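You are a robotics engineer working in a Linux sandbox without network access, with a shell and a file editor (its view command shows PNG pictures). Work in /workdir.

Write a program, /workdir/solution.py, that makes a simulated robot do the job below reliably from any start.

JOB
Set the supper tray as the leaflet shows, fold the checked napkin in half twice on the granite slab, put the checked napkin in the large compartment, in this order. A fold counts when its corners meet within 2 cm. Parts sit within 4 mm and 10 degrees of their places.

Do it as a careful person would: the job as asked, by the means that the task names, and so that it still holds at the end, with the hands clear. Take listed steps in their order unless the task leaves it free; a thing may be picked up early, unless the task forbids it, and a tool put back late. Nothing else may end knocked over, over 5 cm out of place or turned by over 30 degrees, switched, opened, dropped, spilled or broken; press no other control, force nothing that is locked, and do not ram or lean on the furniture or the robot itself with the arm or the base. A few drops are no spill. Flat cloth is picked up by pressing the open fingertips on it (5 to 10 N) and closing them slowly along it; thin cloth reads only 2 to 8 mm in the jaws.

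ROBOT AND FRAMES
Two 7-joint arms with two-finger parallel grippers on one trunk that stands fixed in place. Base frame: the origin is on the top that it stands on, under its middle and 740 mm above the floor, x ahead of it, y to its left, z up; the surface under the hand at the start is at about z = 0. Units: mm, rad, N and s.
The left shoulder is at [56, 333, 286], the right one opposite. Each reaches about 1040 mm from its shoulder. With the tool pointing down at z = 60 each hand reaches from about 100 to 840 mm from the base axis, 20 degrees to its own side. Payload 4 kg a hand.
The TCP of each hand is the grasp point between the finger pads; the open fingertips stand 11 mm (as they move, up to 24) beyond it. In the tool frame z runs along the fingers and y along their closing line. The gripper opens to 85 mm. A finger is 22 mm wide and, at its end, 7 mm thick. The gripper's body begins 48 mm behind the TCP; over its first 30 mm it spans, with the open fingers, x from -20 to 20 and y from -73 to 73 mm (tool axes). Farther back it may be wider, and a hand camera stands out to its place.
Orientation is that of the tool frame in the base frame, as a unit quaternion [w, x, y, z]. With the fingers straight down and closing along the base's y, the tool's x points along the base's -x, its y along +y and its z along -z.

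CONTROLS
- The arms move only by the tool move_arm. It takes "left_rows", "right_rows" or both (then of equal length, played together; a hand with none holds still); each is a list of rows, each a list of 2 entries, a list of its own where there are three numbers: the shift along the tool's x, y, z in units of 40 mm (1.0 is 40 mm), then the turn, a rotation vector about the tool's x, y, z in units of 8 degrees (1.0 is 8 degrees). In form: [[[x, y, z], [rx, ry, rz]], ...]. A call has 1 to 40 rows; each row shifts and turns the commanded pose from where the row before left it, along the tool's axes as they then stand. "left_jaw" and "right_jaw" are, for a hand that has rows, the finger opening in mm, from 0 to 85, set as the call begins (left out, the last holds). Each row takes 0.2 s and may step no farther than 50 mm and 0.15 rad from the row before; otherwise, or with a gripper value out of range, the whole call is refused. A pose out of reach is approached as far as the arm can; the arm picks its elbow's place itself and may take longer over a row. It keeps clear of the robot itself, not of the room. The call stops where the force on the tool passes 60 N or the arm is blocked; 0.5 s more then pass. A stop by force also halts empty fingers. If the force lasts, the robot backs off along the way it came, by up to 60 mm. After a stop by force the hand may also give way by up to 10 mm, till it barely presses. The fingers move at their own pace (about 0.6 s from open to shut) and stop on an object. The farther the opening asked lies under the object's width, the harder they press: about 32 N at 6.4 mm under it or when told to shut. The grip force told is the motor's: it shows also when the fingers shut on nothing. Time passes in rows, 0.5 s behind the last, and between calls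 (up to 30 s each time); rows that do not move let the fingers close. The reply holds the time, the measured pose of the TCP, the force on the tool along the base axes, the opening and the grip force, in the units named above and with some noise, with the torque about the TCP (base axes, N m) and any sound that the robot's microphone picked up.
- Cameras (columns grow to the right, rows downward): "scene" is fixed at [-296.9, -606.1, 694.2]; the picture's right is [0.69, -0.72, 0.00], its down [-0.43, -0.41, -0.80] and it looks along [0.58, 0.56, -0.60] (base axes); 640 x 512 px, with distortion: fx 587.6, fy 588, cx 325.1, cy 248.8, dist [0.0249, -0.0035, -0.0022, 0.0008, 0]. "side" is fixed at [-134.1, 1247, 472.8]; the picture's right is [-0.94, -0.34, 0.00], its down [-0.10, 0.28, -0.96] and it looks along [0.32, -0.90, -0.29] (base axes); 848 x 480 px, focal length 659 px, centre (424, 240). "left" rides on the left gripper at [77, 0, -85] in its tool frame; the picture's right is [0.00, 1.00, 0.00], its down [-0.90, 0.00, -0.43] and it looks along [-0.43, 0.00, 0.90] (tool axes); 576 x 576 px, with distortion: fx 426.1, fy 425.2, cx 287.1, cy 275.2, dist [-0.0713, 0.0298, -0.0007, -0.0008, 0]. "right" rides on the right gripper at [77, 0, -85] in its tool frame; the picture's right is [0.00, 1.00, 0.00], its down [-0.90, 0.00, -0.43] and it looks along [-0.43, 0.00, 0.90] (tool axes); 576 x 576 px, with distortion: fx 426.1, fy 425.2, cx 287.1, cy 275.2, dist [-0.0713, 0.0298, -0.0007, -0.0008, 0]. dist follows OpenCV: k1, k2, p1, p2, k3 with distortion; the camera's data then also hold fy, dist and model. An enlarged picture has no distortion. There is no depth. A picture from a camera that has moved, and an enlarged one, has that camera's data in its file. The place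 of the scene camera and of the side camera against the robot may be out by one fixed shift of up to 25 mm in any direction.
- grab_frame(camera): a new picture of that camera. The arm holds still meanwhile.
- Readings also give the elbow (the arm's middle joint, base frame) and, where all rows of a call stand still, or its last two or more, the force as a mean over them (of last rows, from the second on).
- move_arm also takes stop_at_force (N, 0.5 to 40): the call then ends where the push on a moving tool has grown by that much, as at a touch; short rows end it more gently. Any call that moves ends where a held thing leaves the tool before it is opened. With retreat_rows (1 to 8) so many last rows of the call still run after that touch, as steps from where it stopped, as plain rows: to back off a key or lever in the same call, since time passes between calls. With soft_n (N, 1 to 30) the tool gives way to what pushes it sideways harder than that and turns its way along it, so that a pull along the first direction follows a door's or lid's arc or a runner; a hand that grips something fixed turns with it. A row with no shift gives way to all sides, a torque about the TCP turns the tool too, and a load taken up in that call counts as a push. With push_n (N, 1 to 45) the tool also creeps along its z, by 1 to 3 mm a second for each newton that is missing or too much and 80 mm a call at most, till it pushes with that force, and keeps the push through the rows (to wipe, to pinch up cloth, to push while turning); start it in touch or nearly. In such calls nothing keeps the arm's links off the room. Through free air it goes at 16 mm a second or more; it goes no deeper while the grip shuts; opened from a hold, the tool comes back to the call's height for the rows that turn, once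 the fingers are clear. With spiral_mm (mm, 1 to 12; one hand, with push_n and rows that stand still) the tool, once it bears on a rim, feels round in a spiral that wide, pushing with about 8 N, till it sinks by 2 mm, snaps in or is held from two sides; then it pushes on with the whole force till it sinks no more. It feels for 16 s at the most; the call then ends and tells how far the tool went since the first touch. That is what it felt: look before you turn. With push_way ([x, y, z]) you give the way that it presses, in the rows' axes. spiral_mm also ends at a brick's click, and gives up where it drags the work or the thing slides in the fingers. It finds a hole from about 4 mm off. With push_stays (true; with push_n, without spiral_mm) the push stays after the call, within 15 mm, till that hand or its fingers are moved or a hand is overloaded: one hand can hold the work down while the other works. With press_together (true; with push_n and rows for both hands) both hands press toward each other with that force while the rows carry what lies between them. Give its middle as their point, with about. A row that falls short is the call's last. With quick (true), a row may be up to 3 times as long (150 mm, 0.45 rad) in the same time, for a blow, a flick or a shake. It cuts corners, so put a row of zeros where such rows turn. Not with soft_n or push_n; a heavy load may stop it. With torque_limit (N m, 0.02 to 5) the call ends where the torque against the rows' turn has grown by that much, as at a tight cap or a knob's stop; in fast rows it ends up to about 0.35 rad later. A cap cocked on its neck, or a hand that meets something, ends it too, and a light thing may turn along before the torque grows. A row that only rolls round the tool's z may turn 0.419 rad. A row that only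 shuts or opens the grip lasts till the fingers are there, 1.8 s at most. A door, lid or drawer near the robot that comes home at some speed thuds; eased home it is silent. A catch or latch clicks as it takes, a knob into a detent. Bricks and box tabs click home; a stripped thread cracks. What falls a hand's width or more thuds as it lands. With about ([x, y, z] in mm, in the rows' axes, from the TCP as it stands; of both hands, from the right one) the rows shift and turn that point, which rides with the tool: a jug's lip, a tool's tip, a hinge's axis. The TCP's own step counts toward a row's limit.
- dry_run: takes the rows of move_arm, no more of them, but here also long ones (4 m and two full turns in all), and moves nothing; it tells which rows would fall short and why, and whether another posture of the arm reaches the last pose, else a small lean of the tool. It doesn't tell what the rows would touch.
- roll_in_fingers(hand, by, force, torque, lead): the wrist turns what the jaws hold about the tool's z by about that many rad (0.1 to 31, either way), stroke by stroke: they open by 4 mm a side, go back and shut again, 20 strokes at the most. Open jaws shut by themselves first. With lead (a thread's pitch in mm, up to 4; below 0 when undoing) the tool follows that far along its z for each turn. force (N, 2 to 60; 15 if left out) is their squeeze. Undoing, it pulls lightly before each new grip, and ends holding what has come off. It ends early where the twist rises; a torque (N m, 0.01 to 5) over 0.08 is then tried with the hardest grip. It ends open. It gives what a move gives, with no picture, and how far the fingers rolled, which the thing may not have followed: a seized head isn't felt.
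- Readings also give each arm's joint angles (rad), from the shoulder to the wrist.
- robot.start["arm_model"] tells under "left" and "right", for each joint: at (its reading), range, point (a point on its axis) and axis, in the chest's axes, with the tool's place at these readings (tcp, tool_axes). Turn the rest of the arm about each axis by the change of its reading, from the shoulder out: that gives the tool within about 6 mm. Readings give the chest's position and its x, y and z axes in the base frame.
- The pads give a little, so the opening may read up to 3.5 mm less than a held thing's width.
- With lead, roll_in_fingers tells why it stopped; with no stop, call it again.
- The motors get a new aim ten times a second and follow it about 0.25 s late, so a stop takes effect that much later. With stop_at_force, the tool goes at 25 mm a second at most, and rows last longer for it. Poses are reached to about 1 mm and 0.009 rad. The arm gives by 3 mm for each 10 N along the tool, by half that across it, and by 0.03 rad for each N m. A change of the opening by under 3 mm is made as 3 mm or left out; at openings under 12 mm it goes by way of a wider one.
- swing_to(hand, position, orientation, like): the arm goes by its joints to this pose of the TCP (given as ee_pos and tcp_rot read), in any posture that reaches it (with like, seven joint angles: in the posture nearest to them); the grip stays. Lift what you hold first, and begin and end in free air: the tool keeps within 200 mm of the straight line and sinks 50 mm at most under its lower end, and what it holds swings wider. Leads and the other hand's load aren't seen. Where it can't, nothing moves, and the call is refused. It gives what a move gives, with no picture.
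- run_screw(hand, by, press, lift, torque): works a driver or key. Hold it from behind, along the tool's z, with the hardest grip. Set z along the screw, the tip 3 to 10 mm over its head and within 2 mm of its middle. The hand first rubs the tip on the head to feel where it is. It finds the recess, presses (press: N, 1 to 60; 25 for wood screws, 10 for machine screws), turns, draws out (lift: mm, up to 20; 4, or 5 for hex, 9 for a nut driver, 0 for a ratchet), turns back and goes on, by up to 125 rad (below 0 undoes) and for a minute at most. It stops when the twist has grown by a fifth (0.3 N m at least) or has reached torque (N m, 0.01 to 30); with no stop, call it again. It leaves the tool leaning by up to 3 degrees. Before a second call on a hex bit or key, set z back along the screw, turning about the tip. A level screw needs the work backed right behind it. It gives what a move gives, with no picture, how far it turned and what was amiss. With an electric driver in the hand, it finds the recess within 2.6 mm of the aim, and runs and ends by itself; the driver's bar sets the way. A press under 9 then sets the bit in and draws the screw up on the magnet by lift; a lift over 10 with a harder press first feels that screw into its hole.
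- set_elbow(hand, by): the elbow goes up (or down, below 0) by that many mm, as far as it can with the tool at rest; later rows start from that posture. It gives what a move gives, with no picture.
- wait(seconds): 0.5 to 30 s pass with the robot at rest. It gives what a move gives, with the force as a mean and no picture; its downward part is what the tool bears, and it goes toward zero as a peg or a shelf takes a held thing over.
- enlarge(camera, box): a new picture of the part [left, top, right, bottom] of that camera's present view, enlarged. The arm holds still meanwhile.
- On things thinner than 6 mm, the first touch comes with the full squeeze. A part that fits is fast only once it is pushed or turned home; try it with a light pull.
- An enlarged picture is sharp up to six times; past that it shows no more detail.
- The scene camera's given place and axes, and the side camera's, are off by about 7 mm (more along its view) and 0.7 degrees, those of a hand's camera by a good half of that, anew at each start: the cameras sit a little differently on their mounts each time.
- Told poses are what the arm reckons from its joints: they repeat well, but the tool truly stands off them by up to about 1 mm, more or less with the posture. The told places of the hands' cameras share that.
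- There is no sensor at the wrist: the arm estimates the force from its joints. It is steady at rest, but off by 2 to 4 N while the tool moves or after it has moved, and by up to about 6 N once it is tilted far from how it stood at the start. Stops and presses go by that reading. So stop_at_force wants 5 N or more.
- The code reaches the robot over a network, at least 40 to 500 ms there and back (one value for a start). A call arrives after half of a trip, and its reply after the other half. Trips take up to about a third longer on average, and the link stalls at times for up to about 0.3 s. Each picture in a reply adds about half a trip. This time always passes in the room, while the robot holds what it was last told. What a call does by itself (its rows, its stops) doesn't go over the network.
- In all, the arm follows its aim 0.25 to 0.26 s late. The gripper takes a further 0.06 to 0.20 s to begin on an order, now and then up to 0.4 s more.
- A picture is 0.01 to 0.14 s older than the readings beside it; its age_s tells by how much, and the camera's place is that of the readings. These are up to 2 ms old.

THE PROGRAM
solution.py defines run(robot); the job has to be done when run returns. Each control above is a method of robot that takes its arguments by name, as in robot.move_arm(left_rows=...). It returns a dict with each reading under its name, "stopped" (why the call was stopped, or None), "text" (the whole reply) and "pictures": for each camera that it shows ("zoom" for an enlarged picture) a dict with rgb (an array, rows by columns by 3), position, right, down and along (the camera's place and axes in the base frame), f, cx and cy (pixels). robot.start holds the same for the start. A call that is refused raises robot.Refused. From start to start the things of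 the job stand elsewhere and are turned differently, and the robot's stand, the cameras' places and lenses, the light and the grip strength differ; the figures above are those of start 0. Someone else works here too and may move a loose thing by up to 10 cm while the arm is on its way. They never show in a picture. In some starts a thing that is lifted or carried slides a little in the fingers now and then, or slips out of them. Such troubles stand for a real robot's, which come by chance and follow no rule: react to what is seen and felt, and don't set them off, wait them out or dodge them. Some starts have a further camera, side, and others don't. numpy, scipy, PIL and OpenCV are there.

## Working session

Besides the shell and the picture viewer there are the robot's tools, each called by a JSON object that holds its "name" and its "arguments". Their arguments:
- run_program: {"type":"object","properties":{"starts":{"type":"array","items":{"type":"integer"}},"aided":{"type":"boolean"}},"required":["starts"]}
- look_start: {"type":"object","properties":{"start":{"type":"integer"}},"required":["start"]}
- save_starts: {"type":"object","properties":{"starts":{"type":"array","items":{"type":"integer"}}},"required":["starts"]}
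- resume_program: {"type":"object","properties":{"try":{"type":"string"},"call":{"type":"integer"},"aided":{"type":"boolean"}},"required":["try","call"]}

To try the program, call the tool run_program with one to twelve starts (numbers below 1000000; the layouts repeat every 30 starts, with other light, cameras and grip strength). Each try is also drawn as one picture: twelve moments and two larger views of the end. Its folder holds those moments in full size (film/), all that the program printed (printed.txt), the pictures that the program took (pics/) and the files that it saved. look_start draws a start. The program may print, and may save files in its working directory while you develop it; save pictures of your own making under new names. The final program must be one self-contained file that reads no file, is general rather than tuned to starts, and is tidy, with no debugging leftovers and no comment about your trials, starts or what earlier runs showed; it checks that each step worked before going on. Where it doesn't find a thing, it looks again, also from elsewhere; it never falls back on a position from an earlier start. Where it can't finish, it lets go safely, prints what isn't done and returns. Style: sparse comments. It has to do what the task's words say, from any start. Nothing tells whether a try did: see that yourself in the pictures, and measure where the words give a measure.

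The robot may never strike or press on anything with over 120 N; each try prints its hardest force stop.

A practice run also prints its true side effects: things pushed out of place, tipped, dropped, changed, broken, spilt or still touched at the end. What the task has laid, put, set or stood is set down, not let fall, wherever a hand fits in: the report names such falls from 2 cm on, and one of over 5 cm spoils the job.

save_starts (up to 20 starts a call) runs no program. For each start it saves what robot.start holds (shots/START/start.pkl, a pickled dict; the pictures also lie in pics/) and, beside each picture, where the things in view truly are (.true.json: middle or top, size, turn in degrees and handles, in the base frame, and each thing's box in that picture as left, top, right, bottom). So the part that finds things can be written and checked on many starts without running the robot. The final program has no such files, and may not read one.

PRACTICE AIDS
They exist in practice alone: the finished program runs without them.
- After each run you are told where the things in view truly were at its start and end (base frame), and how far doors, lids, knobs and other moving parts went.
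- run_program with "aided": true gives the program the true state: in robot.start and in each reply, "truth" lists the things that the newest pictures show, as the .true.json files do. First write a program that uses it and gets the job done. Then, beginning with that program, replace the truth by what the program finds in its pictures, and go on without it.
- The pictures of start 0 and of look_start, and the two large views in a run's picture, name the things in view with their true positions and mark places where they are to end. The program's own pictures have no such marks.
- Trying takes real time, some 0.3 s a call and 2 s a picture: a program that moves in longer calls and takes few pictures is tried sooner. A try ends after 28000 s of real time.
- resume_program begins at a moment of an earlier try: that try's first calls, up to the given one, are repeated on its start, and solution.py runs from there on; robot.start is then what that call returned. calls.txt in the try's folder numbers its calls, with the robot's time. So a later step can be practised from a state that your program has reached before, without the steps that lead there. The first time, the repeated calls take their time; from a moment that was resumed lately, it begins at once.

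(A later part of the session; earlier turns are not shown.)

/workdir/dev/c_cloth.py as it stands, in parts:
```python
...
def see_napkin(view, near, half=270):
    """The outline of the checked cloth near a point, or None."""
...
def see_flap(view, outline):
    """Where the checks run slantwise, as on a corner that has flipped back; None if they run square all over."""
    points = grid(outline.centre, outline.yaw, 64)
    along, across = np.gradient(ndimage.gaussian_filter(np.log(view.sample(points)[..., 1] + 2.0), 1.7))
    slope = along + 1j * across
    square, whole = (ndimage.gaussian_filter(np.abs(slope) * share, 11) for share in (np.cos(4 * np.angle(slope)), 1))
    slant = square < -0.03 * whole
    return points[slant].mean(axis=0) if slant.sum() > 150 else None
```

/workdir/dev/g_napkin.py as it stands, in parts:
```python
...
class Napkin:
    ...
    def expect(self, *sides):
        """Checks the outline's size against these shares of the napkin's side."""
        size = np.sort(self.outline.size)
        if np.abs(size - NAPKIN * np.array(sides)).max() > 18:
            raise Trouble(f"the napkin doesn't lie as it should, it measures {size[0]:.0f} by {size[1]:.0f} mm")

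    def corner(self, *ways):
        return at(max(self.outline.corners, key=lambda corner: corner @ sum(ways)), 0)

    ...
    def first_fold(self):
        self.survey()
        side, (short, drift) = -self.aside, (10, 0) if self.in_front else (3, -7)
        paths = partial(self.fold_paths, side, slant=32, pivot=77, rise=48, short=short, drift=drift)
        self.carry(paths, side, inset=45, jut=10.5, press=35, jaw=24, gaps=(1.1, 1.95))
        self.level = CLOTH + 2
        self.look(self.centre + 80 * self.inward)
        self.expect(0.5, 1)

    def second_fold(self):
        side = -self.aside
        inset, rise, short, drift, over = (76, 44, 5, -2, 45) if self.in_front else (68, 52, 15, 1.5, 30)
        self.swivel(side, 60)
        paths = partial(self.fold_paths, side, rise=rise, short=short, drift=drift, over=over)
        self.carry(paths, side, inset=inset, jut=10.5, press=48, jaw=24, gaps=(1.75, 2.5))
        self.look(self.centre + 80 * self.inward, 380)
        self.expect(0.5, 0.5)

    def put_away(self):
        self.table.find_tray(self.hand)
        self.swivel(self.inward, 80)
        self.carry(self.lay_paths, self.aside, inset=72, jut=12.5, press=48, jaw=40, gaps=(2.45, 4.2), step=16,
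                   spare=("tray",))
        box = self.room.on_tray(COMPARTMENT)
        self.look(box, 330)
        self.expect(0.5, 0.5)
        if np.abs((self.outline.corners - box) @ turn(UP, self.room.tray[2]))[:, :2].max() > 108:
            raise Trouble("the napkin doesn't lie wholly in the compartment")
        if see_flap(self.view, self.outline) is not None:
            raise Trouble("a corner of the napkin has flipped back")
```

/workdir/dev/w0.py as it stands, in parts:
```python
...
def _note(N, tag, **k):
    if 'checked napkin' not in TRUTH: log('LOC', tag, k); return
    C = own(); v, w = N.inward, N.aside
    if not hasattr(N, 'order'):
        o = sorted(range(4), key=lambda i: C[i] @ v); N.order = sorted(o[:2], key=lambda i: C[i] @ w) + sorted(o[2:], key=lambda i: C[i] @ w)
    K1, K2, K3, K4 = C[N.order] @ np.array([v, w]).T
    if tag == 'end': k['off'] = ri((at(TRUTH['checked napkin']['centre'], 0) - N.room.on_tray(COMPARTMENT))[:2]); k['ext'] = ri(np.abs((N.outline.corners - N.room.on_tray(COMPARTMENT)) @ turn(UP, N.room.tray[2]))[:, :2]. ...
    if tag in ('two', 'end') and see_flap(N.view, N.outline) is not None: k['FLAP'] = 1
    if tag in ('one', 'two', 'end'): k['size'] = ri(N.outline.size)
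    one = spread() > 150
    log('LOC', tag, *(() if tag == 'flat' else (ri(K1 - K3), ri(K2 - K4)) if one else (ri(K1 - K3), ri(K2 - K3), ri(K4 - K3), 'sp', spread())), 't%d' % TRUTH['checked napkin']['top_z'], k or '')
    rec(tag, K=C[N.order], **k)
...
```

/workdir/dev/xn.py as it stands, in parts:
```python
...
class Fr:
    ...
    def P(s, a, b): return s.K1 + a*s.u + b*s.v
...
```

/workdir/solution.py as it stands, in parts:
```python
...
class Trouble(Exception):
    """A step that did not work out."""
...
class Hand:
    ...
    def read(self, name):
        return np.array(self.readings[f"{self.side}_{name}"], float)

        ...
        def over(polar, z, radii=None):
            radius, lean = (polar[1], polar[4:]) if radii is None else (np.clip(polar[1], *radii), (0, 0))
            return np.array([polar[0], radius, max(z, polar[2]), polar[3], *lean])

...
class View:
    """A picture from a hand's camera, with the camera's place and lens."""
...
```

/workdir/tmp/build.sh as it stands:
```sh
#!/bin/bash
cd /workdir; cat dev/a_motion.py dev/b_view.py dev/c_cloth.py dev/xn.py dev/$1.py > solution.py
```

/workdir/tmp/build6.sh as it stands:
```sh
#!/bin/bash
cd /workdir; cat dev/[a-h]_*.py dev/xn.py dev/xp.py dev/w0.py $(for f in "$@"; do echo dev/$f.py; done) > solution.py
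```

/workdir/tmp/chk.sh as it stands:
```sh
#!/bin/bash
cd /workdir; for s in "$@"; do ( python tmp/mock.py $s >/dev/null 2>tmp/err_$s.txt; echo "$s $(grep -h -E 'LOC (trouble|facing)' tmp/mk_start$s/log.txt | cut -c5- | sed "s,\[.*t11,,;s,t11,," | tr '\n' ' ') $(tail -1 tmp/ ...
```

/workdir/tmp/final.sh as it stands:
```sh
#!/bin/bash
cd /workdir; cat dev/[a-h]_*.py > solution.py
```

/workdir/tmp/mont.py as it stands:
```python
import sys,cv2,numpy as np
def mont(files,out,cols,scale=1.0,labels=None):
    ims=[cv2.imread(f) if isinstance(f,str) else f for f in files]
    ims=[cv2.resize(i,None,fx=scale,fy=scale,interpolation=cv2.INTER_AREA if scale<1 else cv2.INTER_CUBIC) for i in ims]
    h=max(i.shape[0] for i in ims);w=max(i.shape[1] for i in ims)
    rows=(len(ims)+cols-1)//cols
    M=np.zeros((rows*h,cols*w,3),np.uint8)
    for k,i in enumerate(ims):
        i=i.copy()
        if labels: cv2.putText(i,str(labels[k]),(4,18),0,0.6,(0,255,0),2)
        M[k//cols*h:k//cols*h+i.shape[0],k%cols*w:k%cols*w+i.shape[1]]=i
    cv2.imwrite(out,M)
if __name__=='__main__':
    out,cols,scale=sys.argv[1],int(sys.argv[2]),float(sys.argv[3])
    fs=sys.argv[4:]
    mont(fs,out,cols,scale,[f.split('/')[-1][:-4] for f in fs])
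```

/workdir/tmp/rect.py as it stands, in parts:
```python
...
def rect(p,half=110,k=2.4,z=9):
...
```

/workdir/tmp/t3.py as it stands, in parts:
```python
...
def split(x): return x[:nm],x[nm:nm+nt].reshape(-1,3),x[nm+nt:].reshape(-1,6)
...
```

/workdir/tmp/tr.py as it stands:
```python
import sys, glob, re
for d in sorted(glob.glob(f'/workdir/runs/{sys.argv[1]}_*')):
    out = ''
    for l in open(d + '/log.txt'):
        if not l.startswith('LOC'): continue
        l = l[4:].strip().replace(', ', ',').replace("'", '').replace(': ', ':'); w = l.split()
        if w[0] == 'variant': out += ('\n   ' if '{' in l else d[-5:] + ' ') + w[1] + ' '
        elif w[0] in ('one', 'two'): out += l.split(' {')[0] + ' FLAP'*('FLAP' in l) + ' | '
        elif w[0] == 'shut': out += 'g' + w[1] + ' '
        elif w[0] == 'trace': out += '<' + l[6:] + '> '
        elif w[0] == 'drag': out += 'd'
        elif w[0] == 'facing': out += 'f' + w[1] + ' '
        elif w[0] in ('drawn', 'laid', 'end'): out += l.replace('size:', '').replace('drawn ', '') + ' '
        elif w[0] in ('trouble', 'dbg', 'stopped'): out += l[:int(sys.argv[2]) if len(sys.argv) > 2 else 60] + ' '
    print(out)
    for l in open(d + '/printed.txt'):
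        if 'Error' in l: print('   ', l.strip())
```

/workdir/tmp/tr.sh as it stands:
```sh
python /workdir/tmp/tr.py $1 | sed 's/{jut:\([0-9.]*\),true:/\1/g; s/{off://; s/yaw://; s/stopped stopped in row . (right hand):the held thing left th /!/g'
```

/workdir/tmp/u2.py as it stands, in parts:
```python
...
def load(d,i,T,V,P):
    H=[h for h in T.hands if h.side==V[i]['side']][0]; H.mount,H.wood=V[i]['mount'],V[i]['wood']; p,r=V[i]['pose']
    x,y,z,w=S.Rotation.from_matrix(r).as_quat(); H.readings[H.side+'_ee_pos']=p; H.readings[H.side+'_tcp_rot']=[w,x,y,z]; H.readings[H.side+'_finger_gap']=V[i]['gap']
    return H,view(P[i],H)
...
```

```bash
cd /workdir && for n in 065 069 070 072 073 075; do echo "== $n $(d=$(ls -d runs/${n}_* | head -1); grep -h "side, (short, drift) = -self.aside, (.*3, -7)" $d/solution.py | cut -c40-60; tail -30 $d/solution.py | grep -h "one=\|first=\|f1\|VARI\|^V = \|^VS" | cut -c1-330 | head -4)"; bash tmp/tr.sh $n | grep -o "^[0-9]* [0-9/]*\|one \[[^|]*\]" | paste -sd' ' | sed 's/one //g'; done
```

```text
== 065 ide, (9, -1) if self.
16200 0 [-4,5] [2,3] 16232 2 [-6,2] [7,1] 16268 8 [-2,7] [0,6] 16301 11 [-3,5] [2,4] 16333 13 [-5,3] [4,2] 16369 19 [-3,3] [10,0] 16401 21 [-6,1] [9,-1] 16417 7 [-1,2] [10,0] 16441 1 [-1,6] [6,3] 16473 3 [-2,4] [5,3] 16504 4 [-6,5] [0,3] 16536 6 [-6,4] [6,1]
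== 069 ide, (9, -1) if self.
VARIANTS = [dict(end=1, inset=68, rise=52, short=10, drift=0, lay=68), dict(end=-1, inset=54, rise=52, short=8, drift=-1.5, lay=64),
    T = setup2(robot); N = Napkin(T); V = VARIANTS[(start_no() // 30) % len(VARIANTS)]; log('LOC variant', start_no() % 30, list(V.values()))
17283 3 [-7,-1] [11,-3] 17314 4 [-3,3] [8,2] 17345 5 [-3,3] [7,2] 17371 1 [-6,2] [9,-1] 17406 6 [-2,2] [9,0] 17439 9 [-4,4] [7,1] 17472 12 [-3,3] [8,1] 17512 22 [-9,2] [5,-1] 17546 26 [-5,4] [5,1] 17564 14 [-5,0] [13,-2] 17596 16 [-6,1] [11,-1] 17638 28 [-6,1] [10,-2]
== 070 ide, (9, -1) if self.
VARIANTS = [dict(inset=76, slant=0, pivot=0, rise=44, short=9, drift=0, lay=68), dict(inset=84, slant=0, pivot=0, rise=44, short=10, drift=0, lay=68),
    T = setup2(robot); N = Napkin(T); V = VARIANTS[(start_no() // 30) % len(VARIANTS)]; log('LOC variant', start_no() % 30, list(V.values()))
17643 3 [-5,7] [0,4] 17674 4 [-6,6] [1,3] 17705 5 [-4,4] [4,3] 17731 1 [-2,7] [2,4] 17766 6 [-2,6] [4,4] 17799 9 [-2,5] [7,2] 17847 27 [-3,6] [2,4] 17879 29 [0,7] [3,5] 17906 26 [9,6] [16,3] 17924 14 [-3,5] [5,2] 17956 16 [-6,0] [9,-1] 17998 28 [-2,3] [9,0]
== 072 
18363 3 [44,21] [-48,9] 18391 1 [12,34] [-86,5] 18424 4 [6,-2] [-4,-9] 18456 6 [1,105] [-84,50] 18485 5 18519 9 [9,1] [-7,-7] 18566 26 18584 14 [121,85] [-131,125] 18622 22 [-9,21] [-20,-2] 18646 16 [-13,41] [-80,38] 18672 12 [-5,36] [-121,26] 18718 28 [-7,20] [-7,-4]
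== 073 ide, (9, -1) if self.
18723 3/0 [-3,4] [4,3] 18751 1/1 [0,6] [6,4] 18784 4/2 [-4,-1] [16,-4] 18816 6/0 [-3,2] [11,0] 18845 5/1 [-9,-1] [9,-3] 18879 9/2 [-2,5] [6,2] 18912 12/0 [-4,2] [8,1] 18952 22/1 [-5,4] [5,2] 18986 26/2 [-4,4] [7,1] 19004 14/0 [-7,2] [8,-2] 19036 16/1 [-2,6] [5,3] 19078 28/2 [-3,4] [8,1]
== 075 ide, (10, 0) if self.
19107 27/0 [-8,2] [11,-2] 19111 1/1 [-5,3] [6,1] 19169 29/2 [-3,5] [4,3] 19176 6/0 [-9,3] [4,-1] 19205 5/1 [-7,-1] [14,-3] 19239 9/2 [-3,1] [12,-2] 19272 12/0 [-4,4] [4,3] 19312 22/1 [-3,5] [1,5] 19346 26/2 [-4,5] [4,3] 19364 14/0 [-7,-1] [14,-4] 19396 16/1 [-3,3] [11,-1] 19438 28/2 [-4,7] [1,4]
```

```bash
cd /workdir && python - <<'E'
p='dev/g_napkin.py'
s=open(p).read()
def rep(a,b):
    global s
    assert s.count(a)==1,a
    s=s.replace(a,b)
rep("(10, 0) if self.in_front else (3, -7)","(11, 1) if self.in_front else (3, -7)")
rep("(68, 52, 15, 1.5, 30)","(68, 52, 12, 0, 30)")
rep('''    def corner(self, *ways):''','''    def expect_folded(self):
        self.expect(0.5, 0.5)
        if see_flap(self.view, self.outline):
            raise Trouble("a corner of the napkin has flipped back")

    def corner(self, *ways):''')
rep('''380)
        self.expect(0.5, 0.5)
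''','''380)
        self.expect_folded()
''')
rep('''330)
        self.expect(0.5, 0.5)
''','''330)
        self.expect_folded()
''')
rep('''        if see_flap(self.view, self.outline) is not None:
            raise Trouble("a corner of the napkin has flipped back")
''','')
open(p,'w').write(s)
p='dev/c_cloth.py'
s=open(p).read()
rep('''"""Where the checks run slantwise, as on a corner that has flipped back; None if they run square all over."""''','''"""Whether the checks run slantwise somewhere, as on a corner that has flipped back."""''')
rep('''    slant = square < -0.03 * whole
    return points[slant].mean(axis=0) if slant.sum() > 150 else None
''','''    return np.sum(square < -0.03 * whole) > 150
''')
open(p,'w').write(s)
p='dev/w0.py'
s=open(p).read()
rep("see_flap(N.view, N.outline) is not None","see_flap(N.view, N.outline)")
open(p,'w').write(s)
E
bash tmp/final.sh && python -m py_compile solution.py && awk 'length>120' solution.py | wc -l; tail -42 solution.py | head -24
cat > tmp/fp.py <<'E'
import sys,glob,json,cv2,numpy as np,importlib.util,types
spec=importlib.util.spec_from_file_location('S','/workdir/solution.py'); S=importlib.util.module_from_spec(spec); spec.loader.exec_module(S)
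for run in sys.argv[1:]:
  for d in sorted(glob.glob('/workdir/runs/%s_*'%run)):
    Hd=[p for p in sorted(glob.glob(d+'/pics/*.png'),key=lambda p:int(p.split('/')[-1].split('_')[0])) if '/000_' not in p and p.endswith(('left.png','right.png'))]
    out=[]
    for p in Hd[-7:]:
        c=json.load(open(p[:-4]+'.json')); c['rgb']=cv2.imread(p)[...,::-1]
        v=S.View(c,types.SimpleNamespace(mount=np.zeros(6),gap=85,wood=np.ones(3)))
        z=S.CLOTH+2; a=v.axes[:,2]; o=S.see_napkin(v,v.position+a*(z-v.position[2])/a[2])
        if o and o.whole and np.abs(o.size-161).max()<18: out.append('%d%s'%(v.position[2],'*FLAP' if S.see_flap(v,o) else ''))
    print(d[-6:],*out,end=' | ')
  print()
E
timeout 110 python tmp/fp.py 076 074
```

```text
0
        self.expect(0.5, 1)

    def second_fold(self):
        side = -self.aside
        inset, rise, short, drift, over = (76, 44, 5, -2, 45) if self.in_front else (68, 52, 12, 0, 30)
        self.swivel(side, 60)
        paths = partial(self.fold_paths, side, rise=rise, short=short, drift=drift, over=over)
        self.carry(paths, side, inset=inset, jut=10.5, press=48, jaw=24, gaps=(1.75, 2.5))
        self.look(self.centre + 80 * self.inward, 380)
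        self.expect_folded()

    def put_away(self):
        self.table.find_tray(self.hand)
        self.swivel(self.inward, 80)
        self.carry(self.lay_paths, self.aside, inset=72, jut=12.5, press=48, jaw=40, gaps=(2.45, 4.2), step=16,
                   spare=("tray",))
        box = self.room.on_tray(COMPARTMENT)
        self.look(box, 330)
        self.expect_folded()
        if np.abs((self.outline.corners - box) @ turn(UP, self.room.tray[2]))[:, :2].max() > 108:
            raise Trouble("the napkin doesn't lie wholly in the compartment")


def run(robot):
101100 390 410 480 340 | 101101 390 411 480 340 | 101102 390 410 480 339 | 101103 390*FLAP 409 480 339 | 101104 390 410 479 530 480 340 | 101105 390 409*FLAP 479 341 | 101106 390 412 480 339 | 101107 391 409 480 340 | 101108 390 410 480 340 | 101109 390 410 481 340 | 101110 390 410 480 339 | 101111 391 410 480 341 | 
100744 390 411 480 530 480 340 | 100781 390 410 481 340 | 100809 391 409 480*FLAP 340*FLAP | 100838 389 409 479 479 340 | 100872 390 411 479 341 | 100915 390 411 480 340 | 100934 390*FLAP 408*FLAP 480*FLAP 340*FLAP | 100969 390 410 481 340 | 101007 390*FLAP 410*FLAP 480 341*FLAP | 101027 389 410 480 340 | 101056 389 410 480 340 | 101077 389 409 480 340 | 
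```

```bash
cd /workdir/tmp && python rect.py 076 4,3,2,1 101103 101105
```

```text
Traceback (most recent call last):
  File "/workdir/tmp/rect.py", line 29, in <module>
    ims.append(rect(P[-int(b)],100,2)); lb.append('%s %s'%(s[-3:],os.path.basename(P[-int(b)])[:3]))
               ~~~~^^^^^^^^^^^^^^^^^^
  File "/workdir/tmp/rect.py", line 16, in rect
    n,l=cv2.connectedComponents(cv2.dilate(m,np.ones((31,31),np.uint8))); m=(m>0)&(l==1+np.argmax(np.bincount(l[m>0])[1:]))
                                                                                        ~~~~~~~~~^^^^^^^^^^^^^^^^^^^^^^^^^
ValueError: attempt to get argmax of an empty sequence
```

View /workdir/tmp/m1.png

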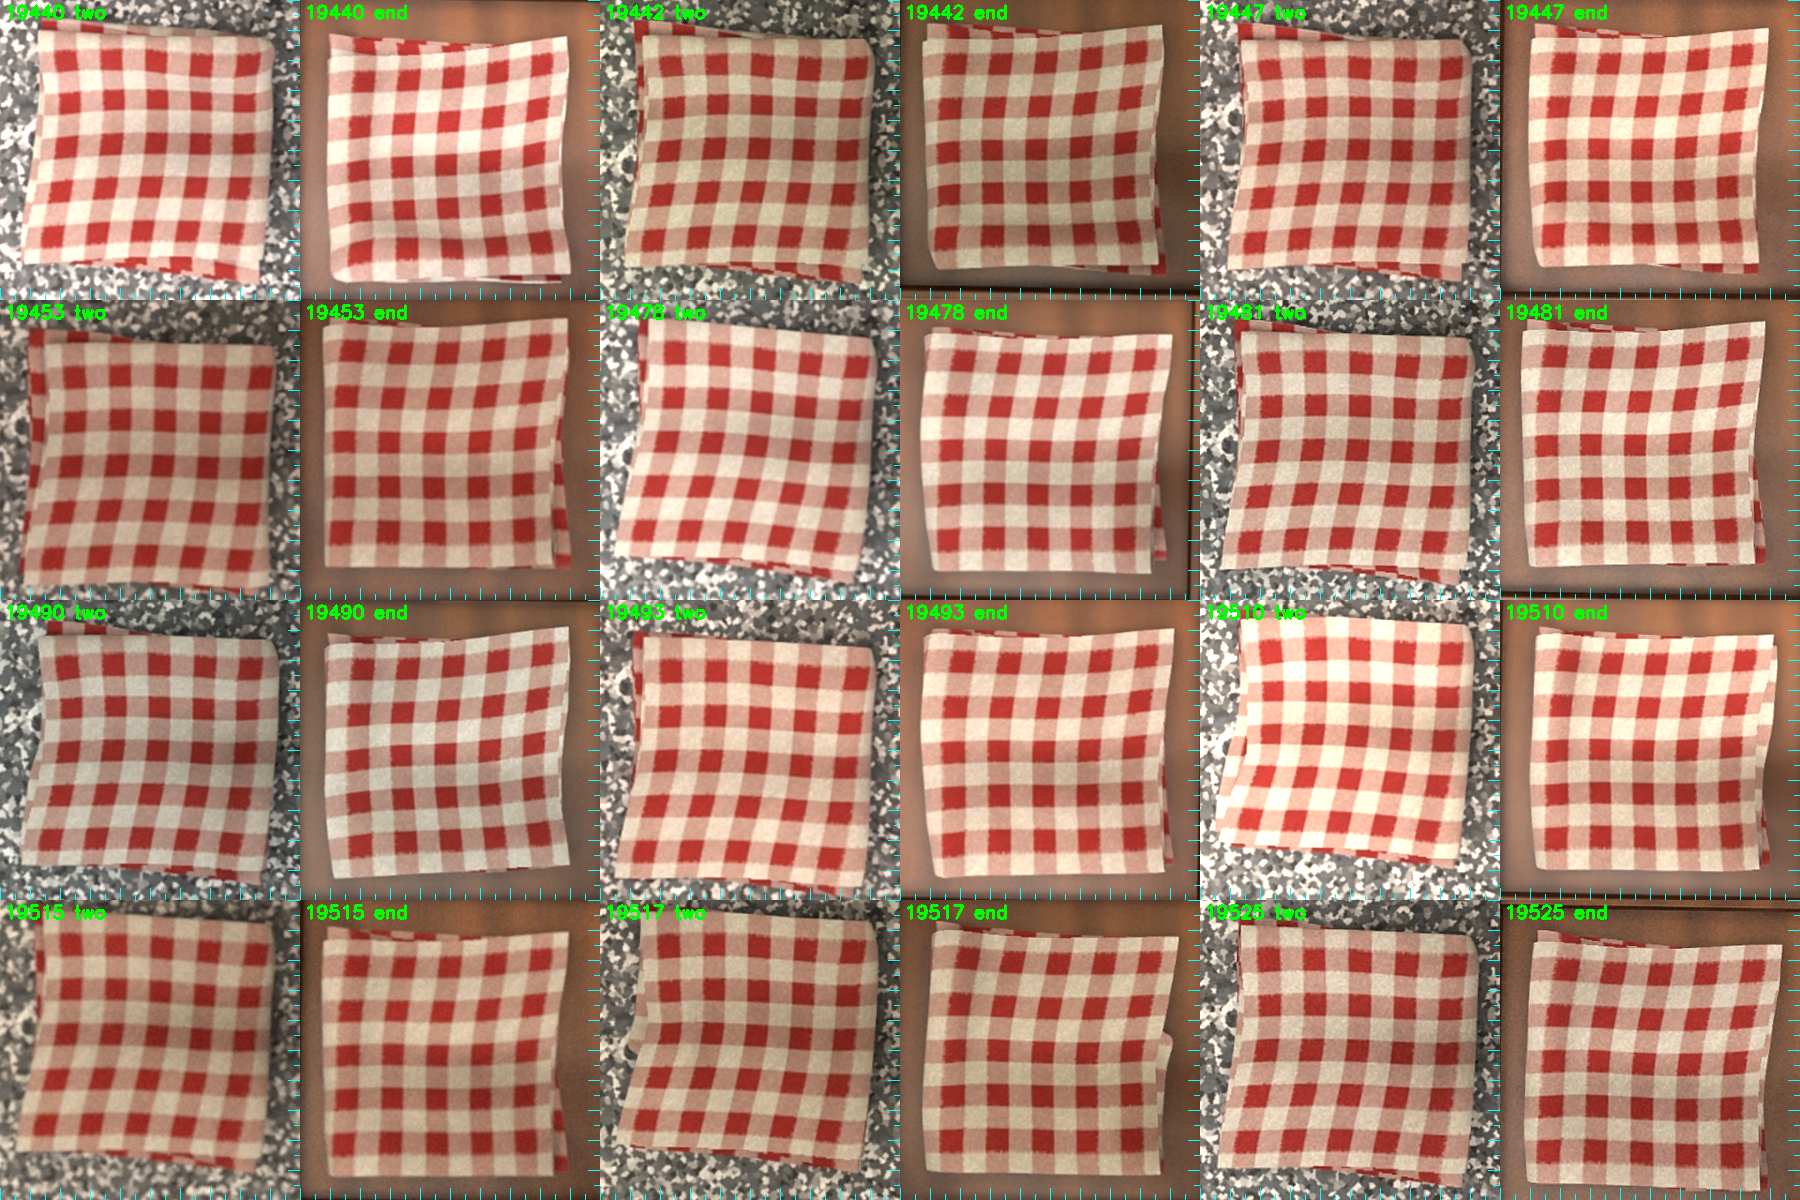

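```bash
cd /workdir/tmp && python - <<'E'
s=open('rect.py').read()
s=s.replace("""            ims.append(rect(P[-int(b)],100,2)); lb""","""            try: ims.append(rect(P[-int(b)],100,2))
            except ValueError: continue
            lb""")
open('rect.py','w').write(s)
E
python rect.py 076 5,4,3,2,1 101103 101105
```

```text
(no output)
```

View /workdir/tmp/m1.png

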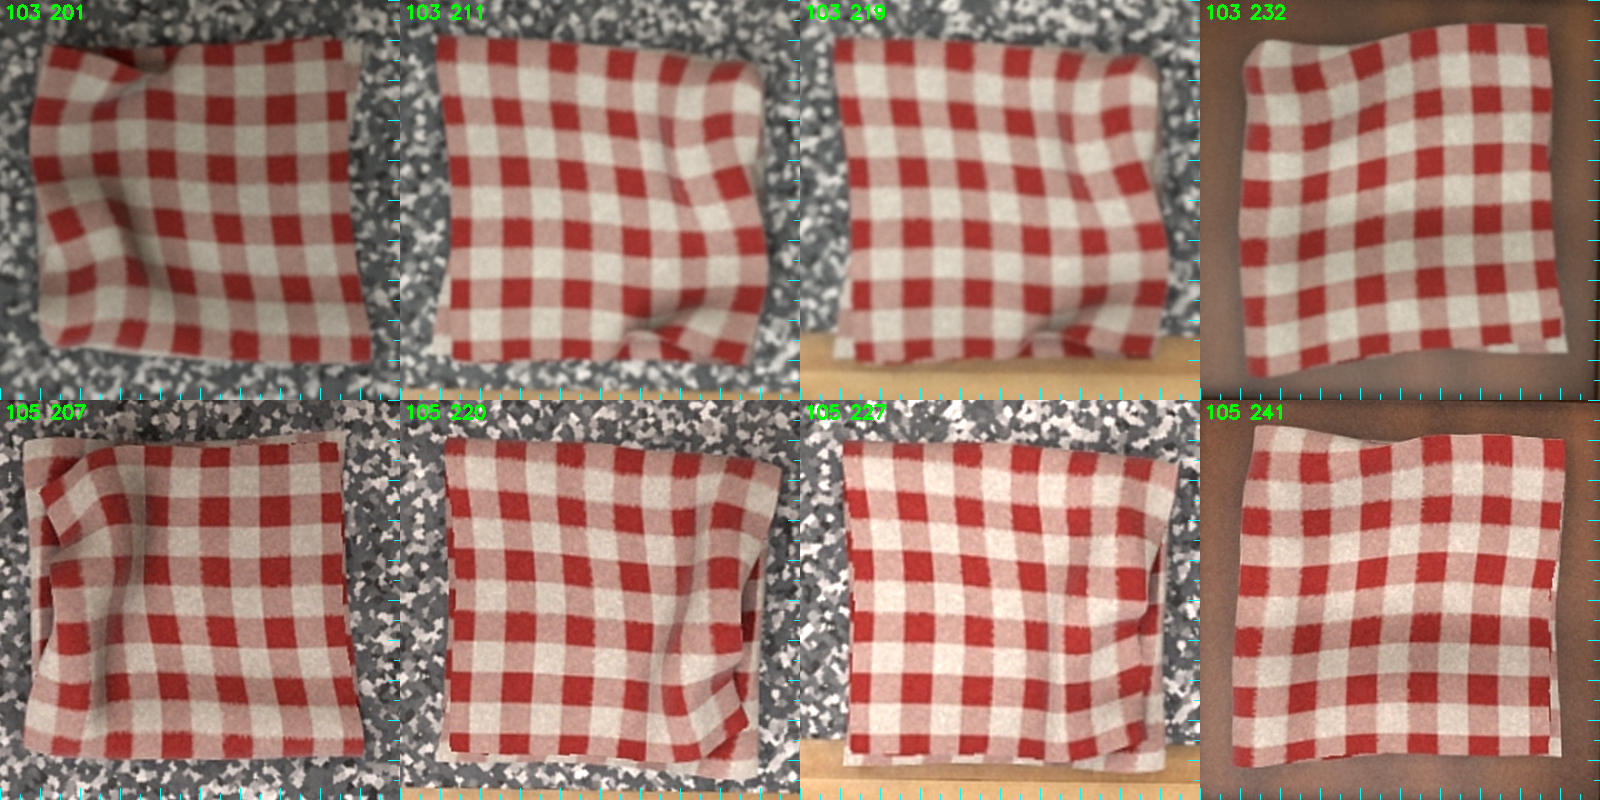

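```bash
cd /workdir && python - <<'E'
p='dev/g_napkin.py'
s=open(p).read()
def rep(a,b,n=1):
    global s
    assert s.count(a)==n,a
    s=s.replace(a,b)
rep('''    def expect_folded(self):
        self.expect(0.5, 0.5)
        if see_flap(self.view, self.outline):
            raise Trouble("a corner of the napkin has flipped back")

''','')
rep("self.expect_folded()","self.expect(0.5, 0.5)",2)
s=s.rstrip('\n')+'''
        if see_flap(self.view, self.outline):
            raise Trouble("a corner of the napkin has flipped back")
'''
open(p,'w').write(s)
E
bash tmp/build6.sh w1; timeout 100 bash tmp/chk.sh 1 0 2>&1 | tail -3
bash tmp/final.sh && python -m py_compile solution.py && diff old/v76/solution.py solution.py; mkdir -p old/v78 && cp dev/[a-h]_*.py solution.py old/v78/
```

```text
0 facing -91  
1 facing -91 trouble a corner of the napkin has flipped back  
810c810
<     """Where the checks run slantwise, as on a corner that has flipped back; None if they run square all over."""
---
>     """Whether the checks run slantwise somewhere, as on a corner that has flipped back."""
815,816c815
<     slant = square < -0.03 * whole
<     return points[slant].mean(axis=0) if slant.sum() > 150 else None
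---
>     return np.sum(square < -0.03 * whole) > 150
1633c1632
<         side, (short, drift) = -self.aside, (10, 0) if self.in_front else (3, -7)
---
>         side, (short, drift) = -self.aside, (11, 1) if self.in_front else (3, -7)
1642c1641
<         inset, rise, short, drift, over = (76, 44, 5, -2, 45) if self.in_front else (68, 52, 15, 1.5, 30)
---
>         inset, rise, short, drift, over = (76, 44, 5, -2, 45) if self.in_front else (68, 52, 12, 0, 30)
1659c1658
<         if see_flap(self.view, self.outline) is not None:
---
>         if see_flap(self.view, self.outline):
```

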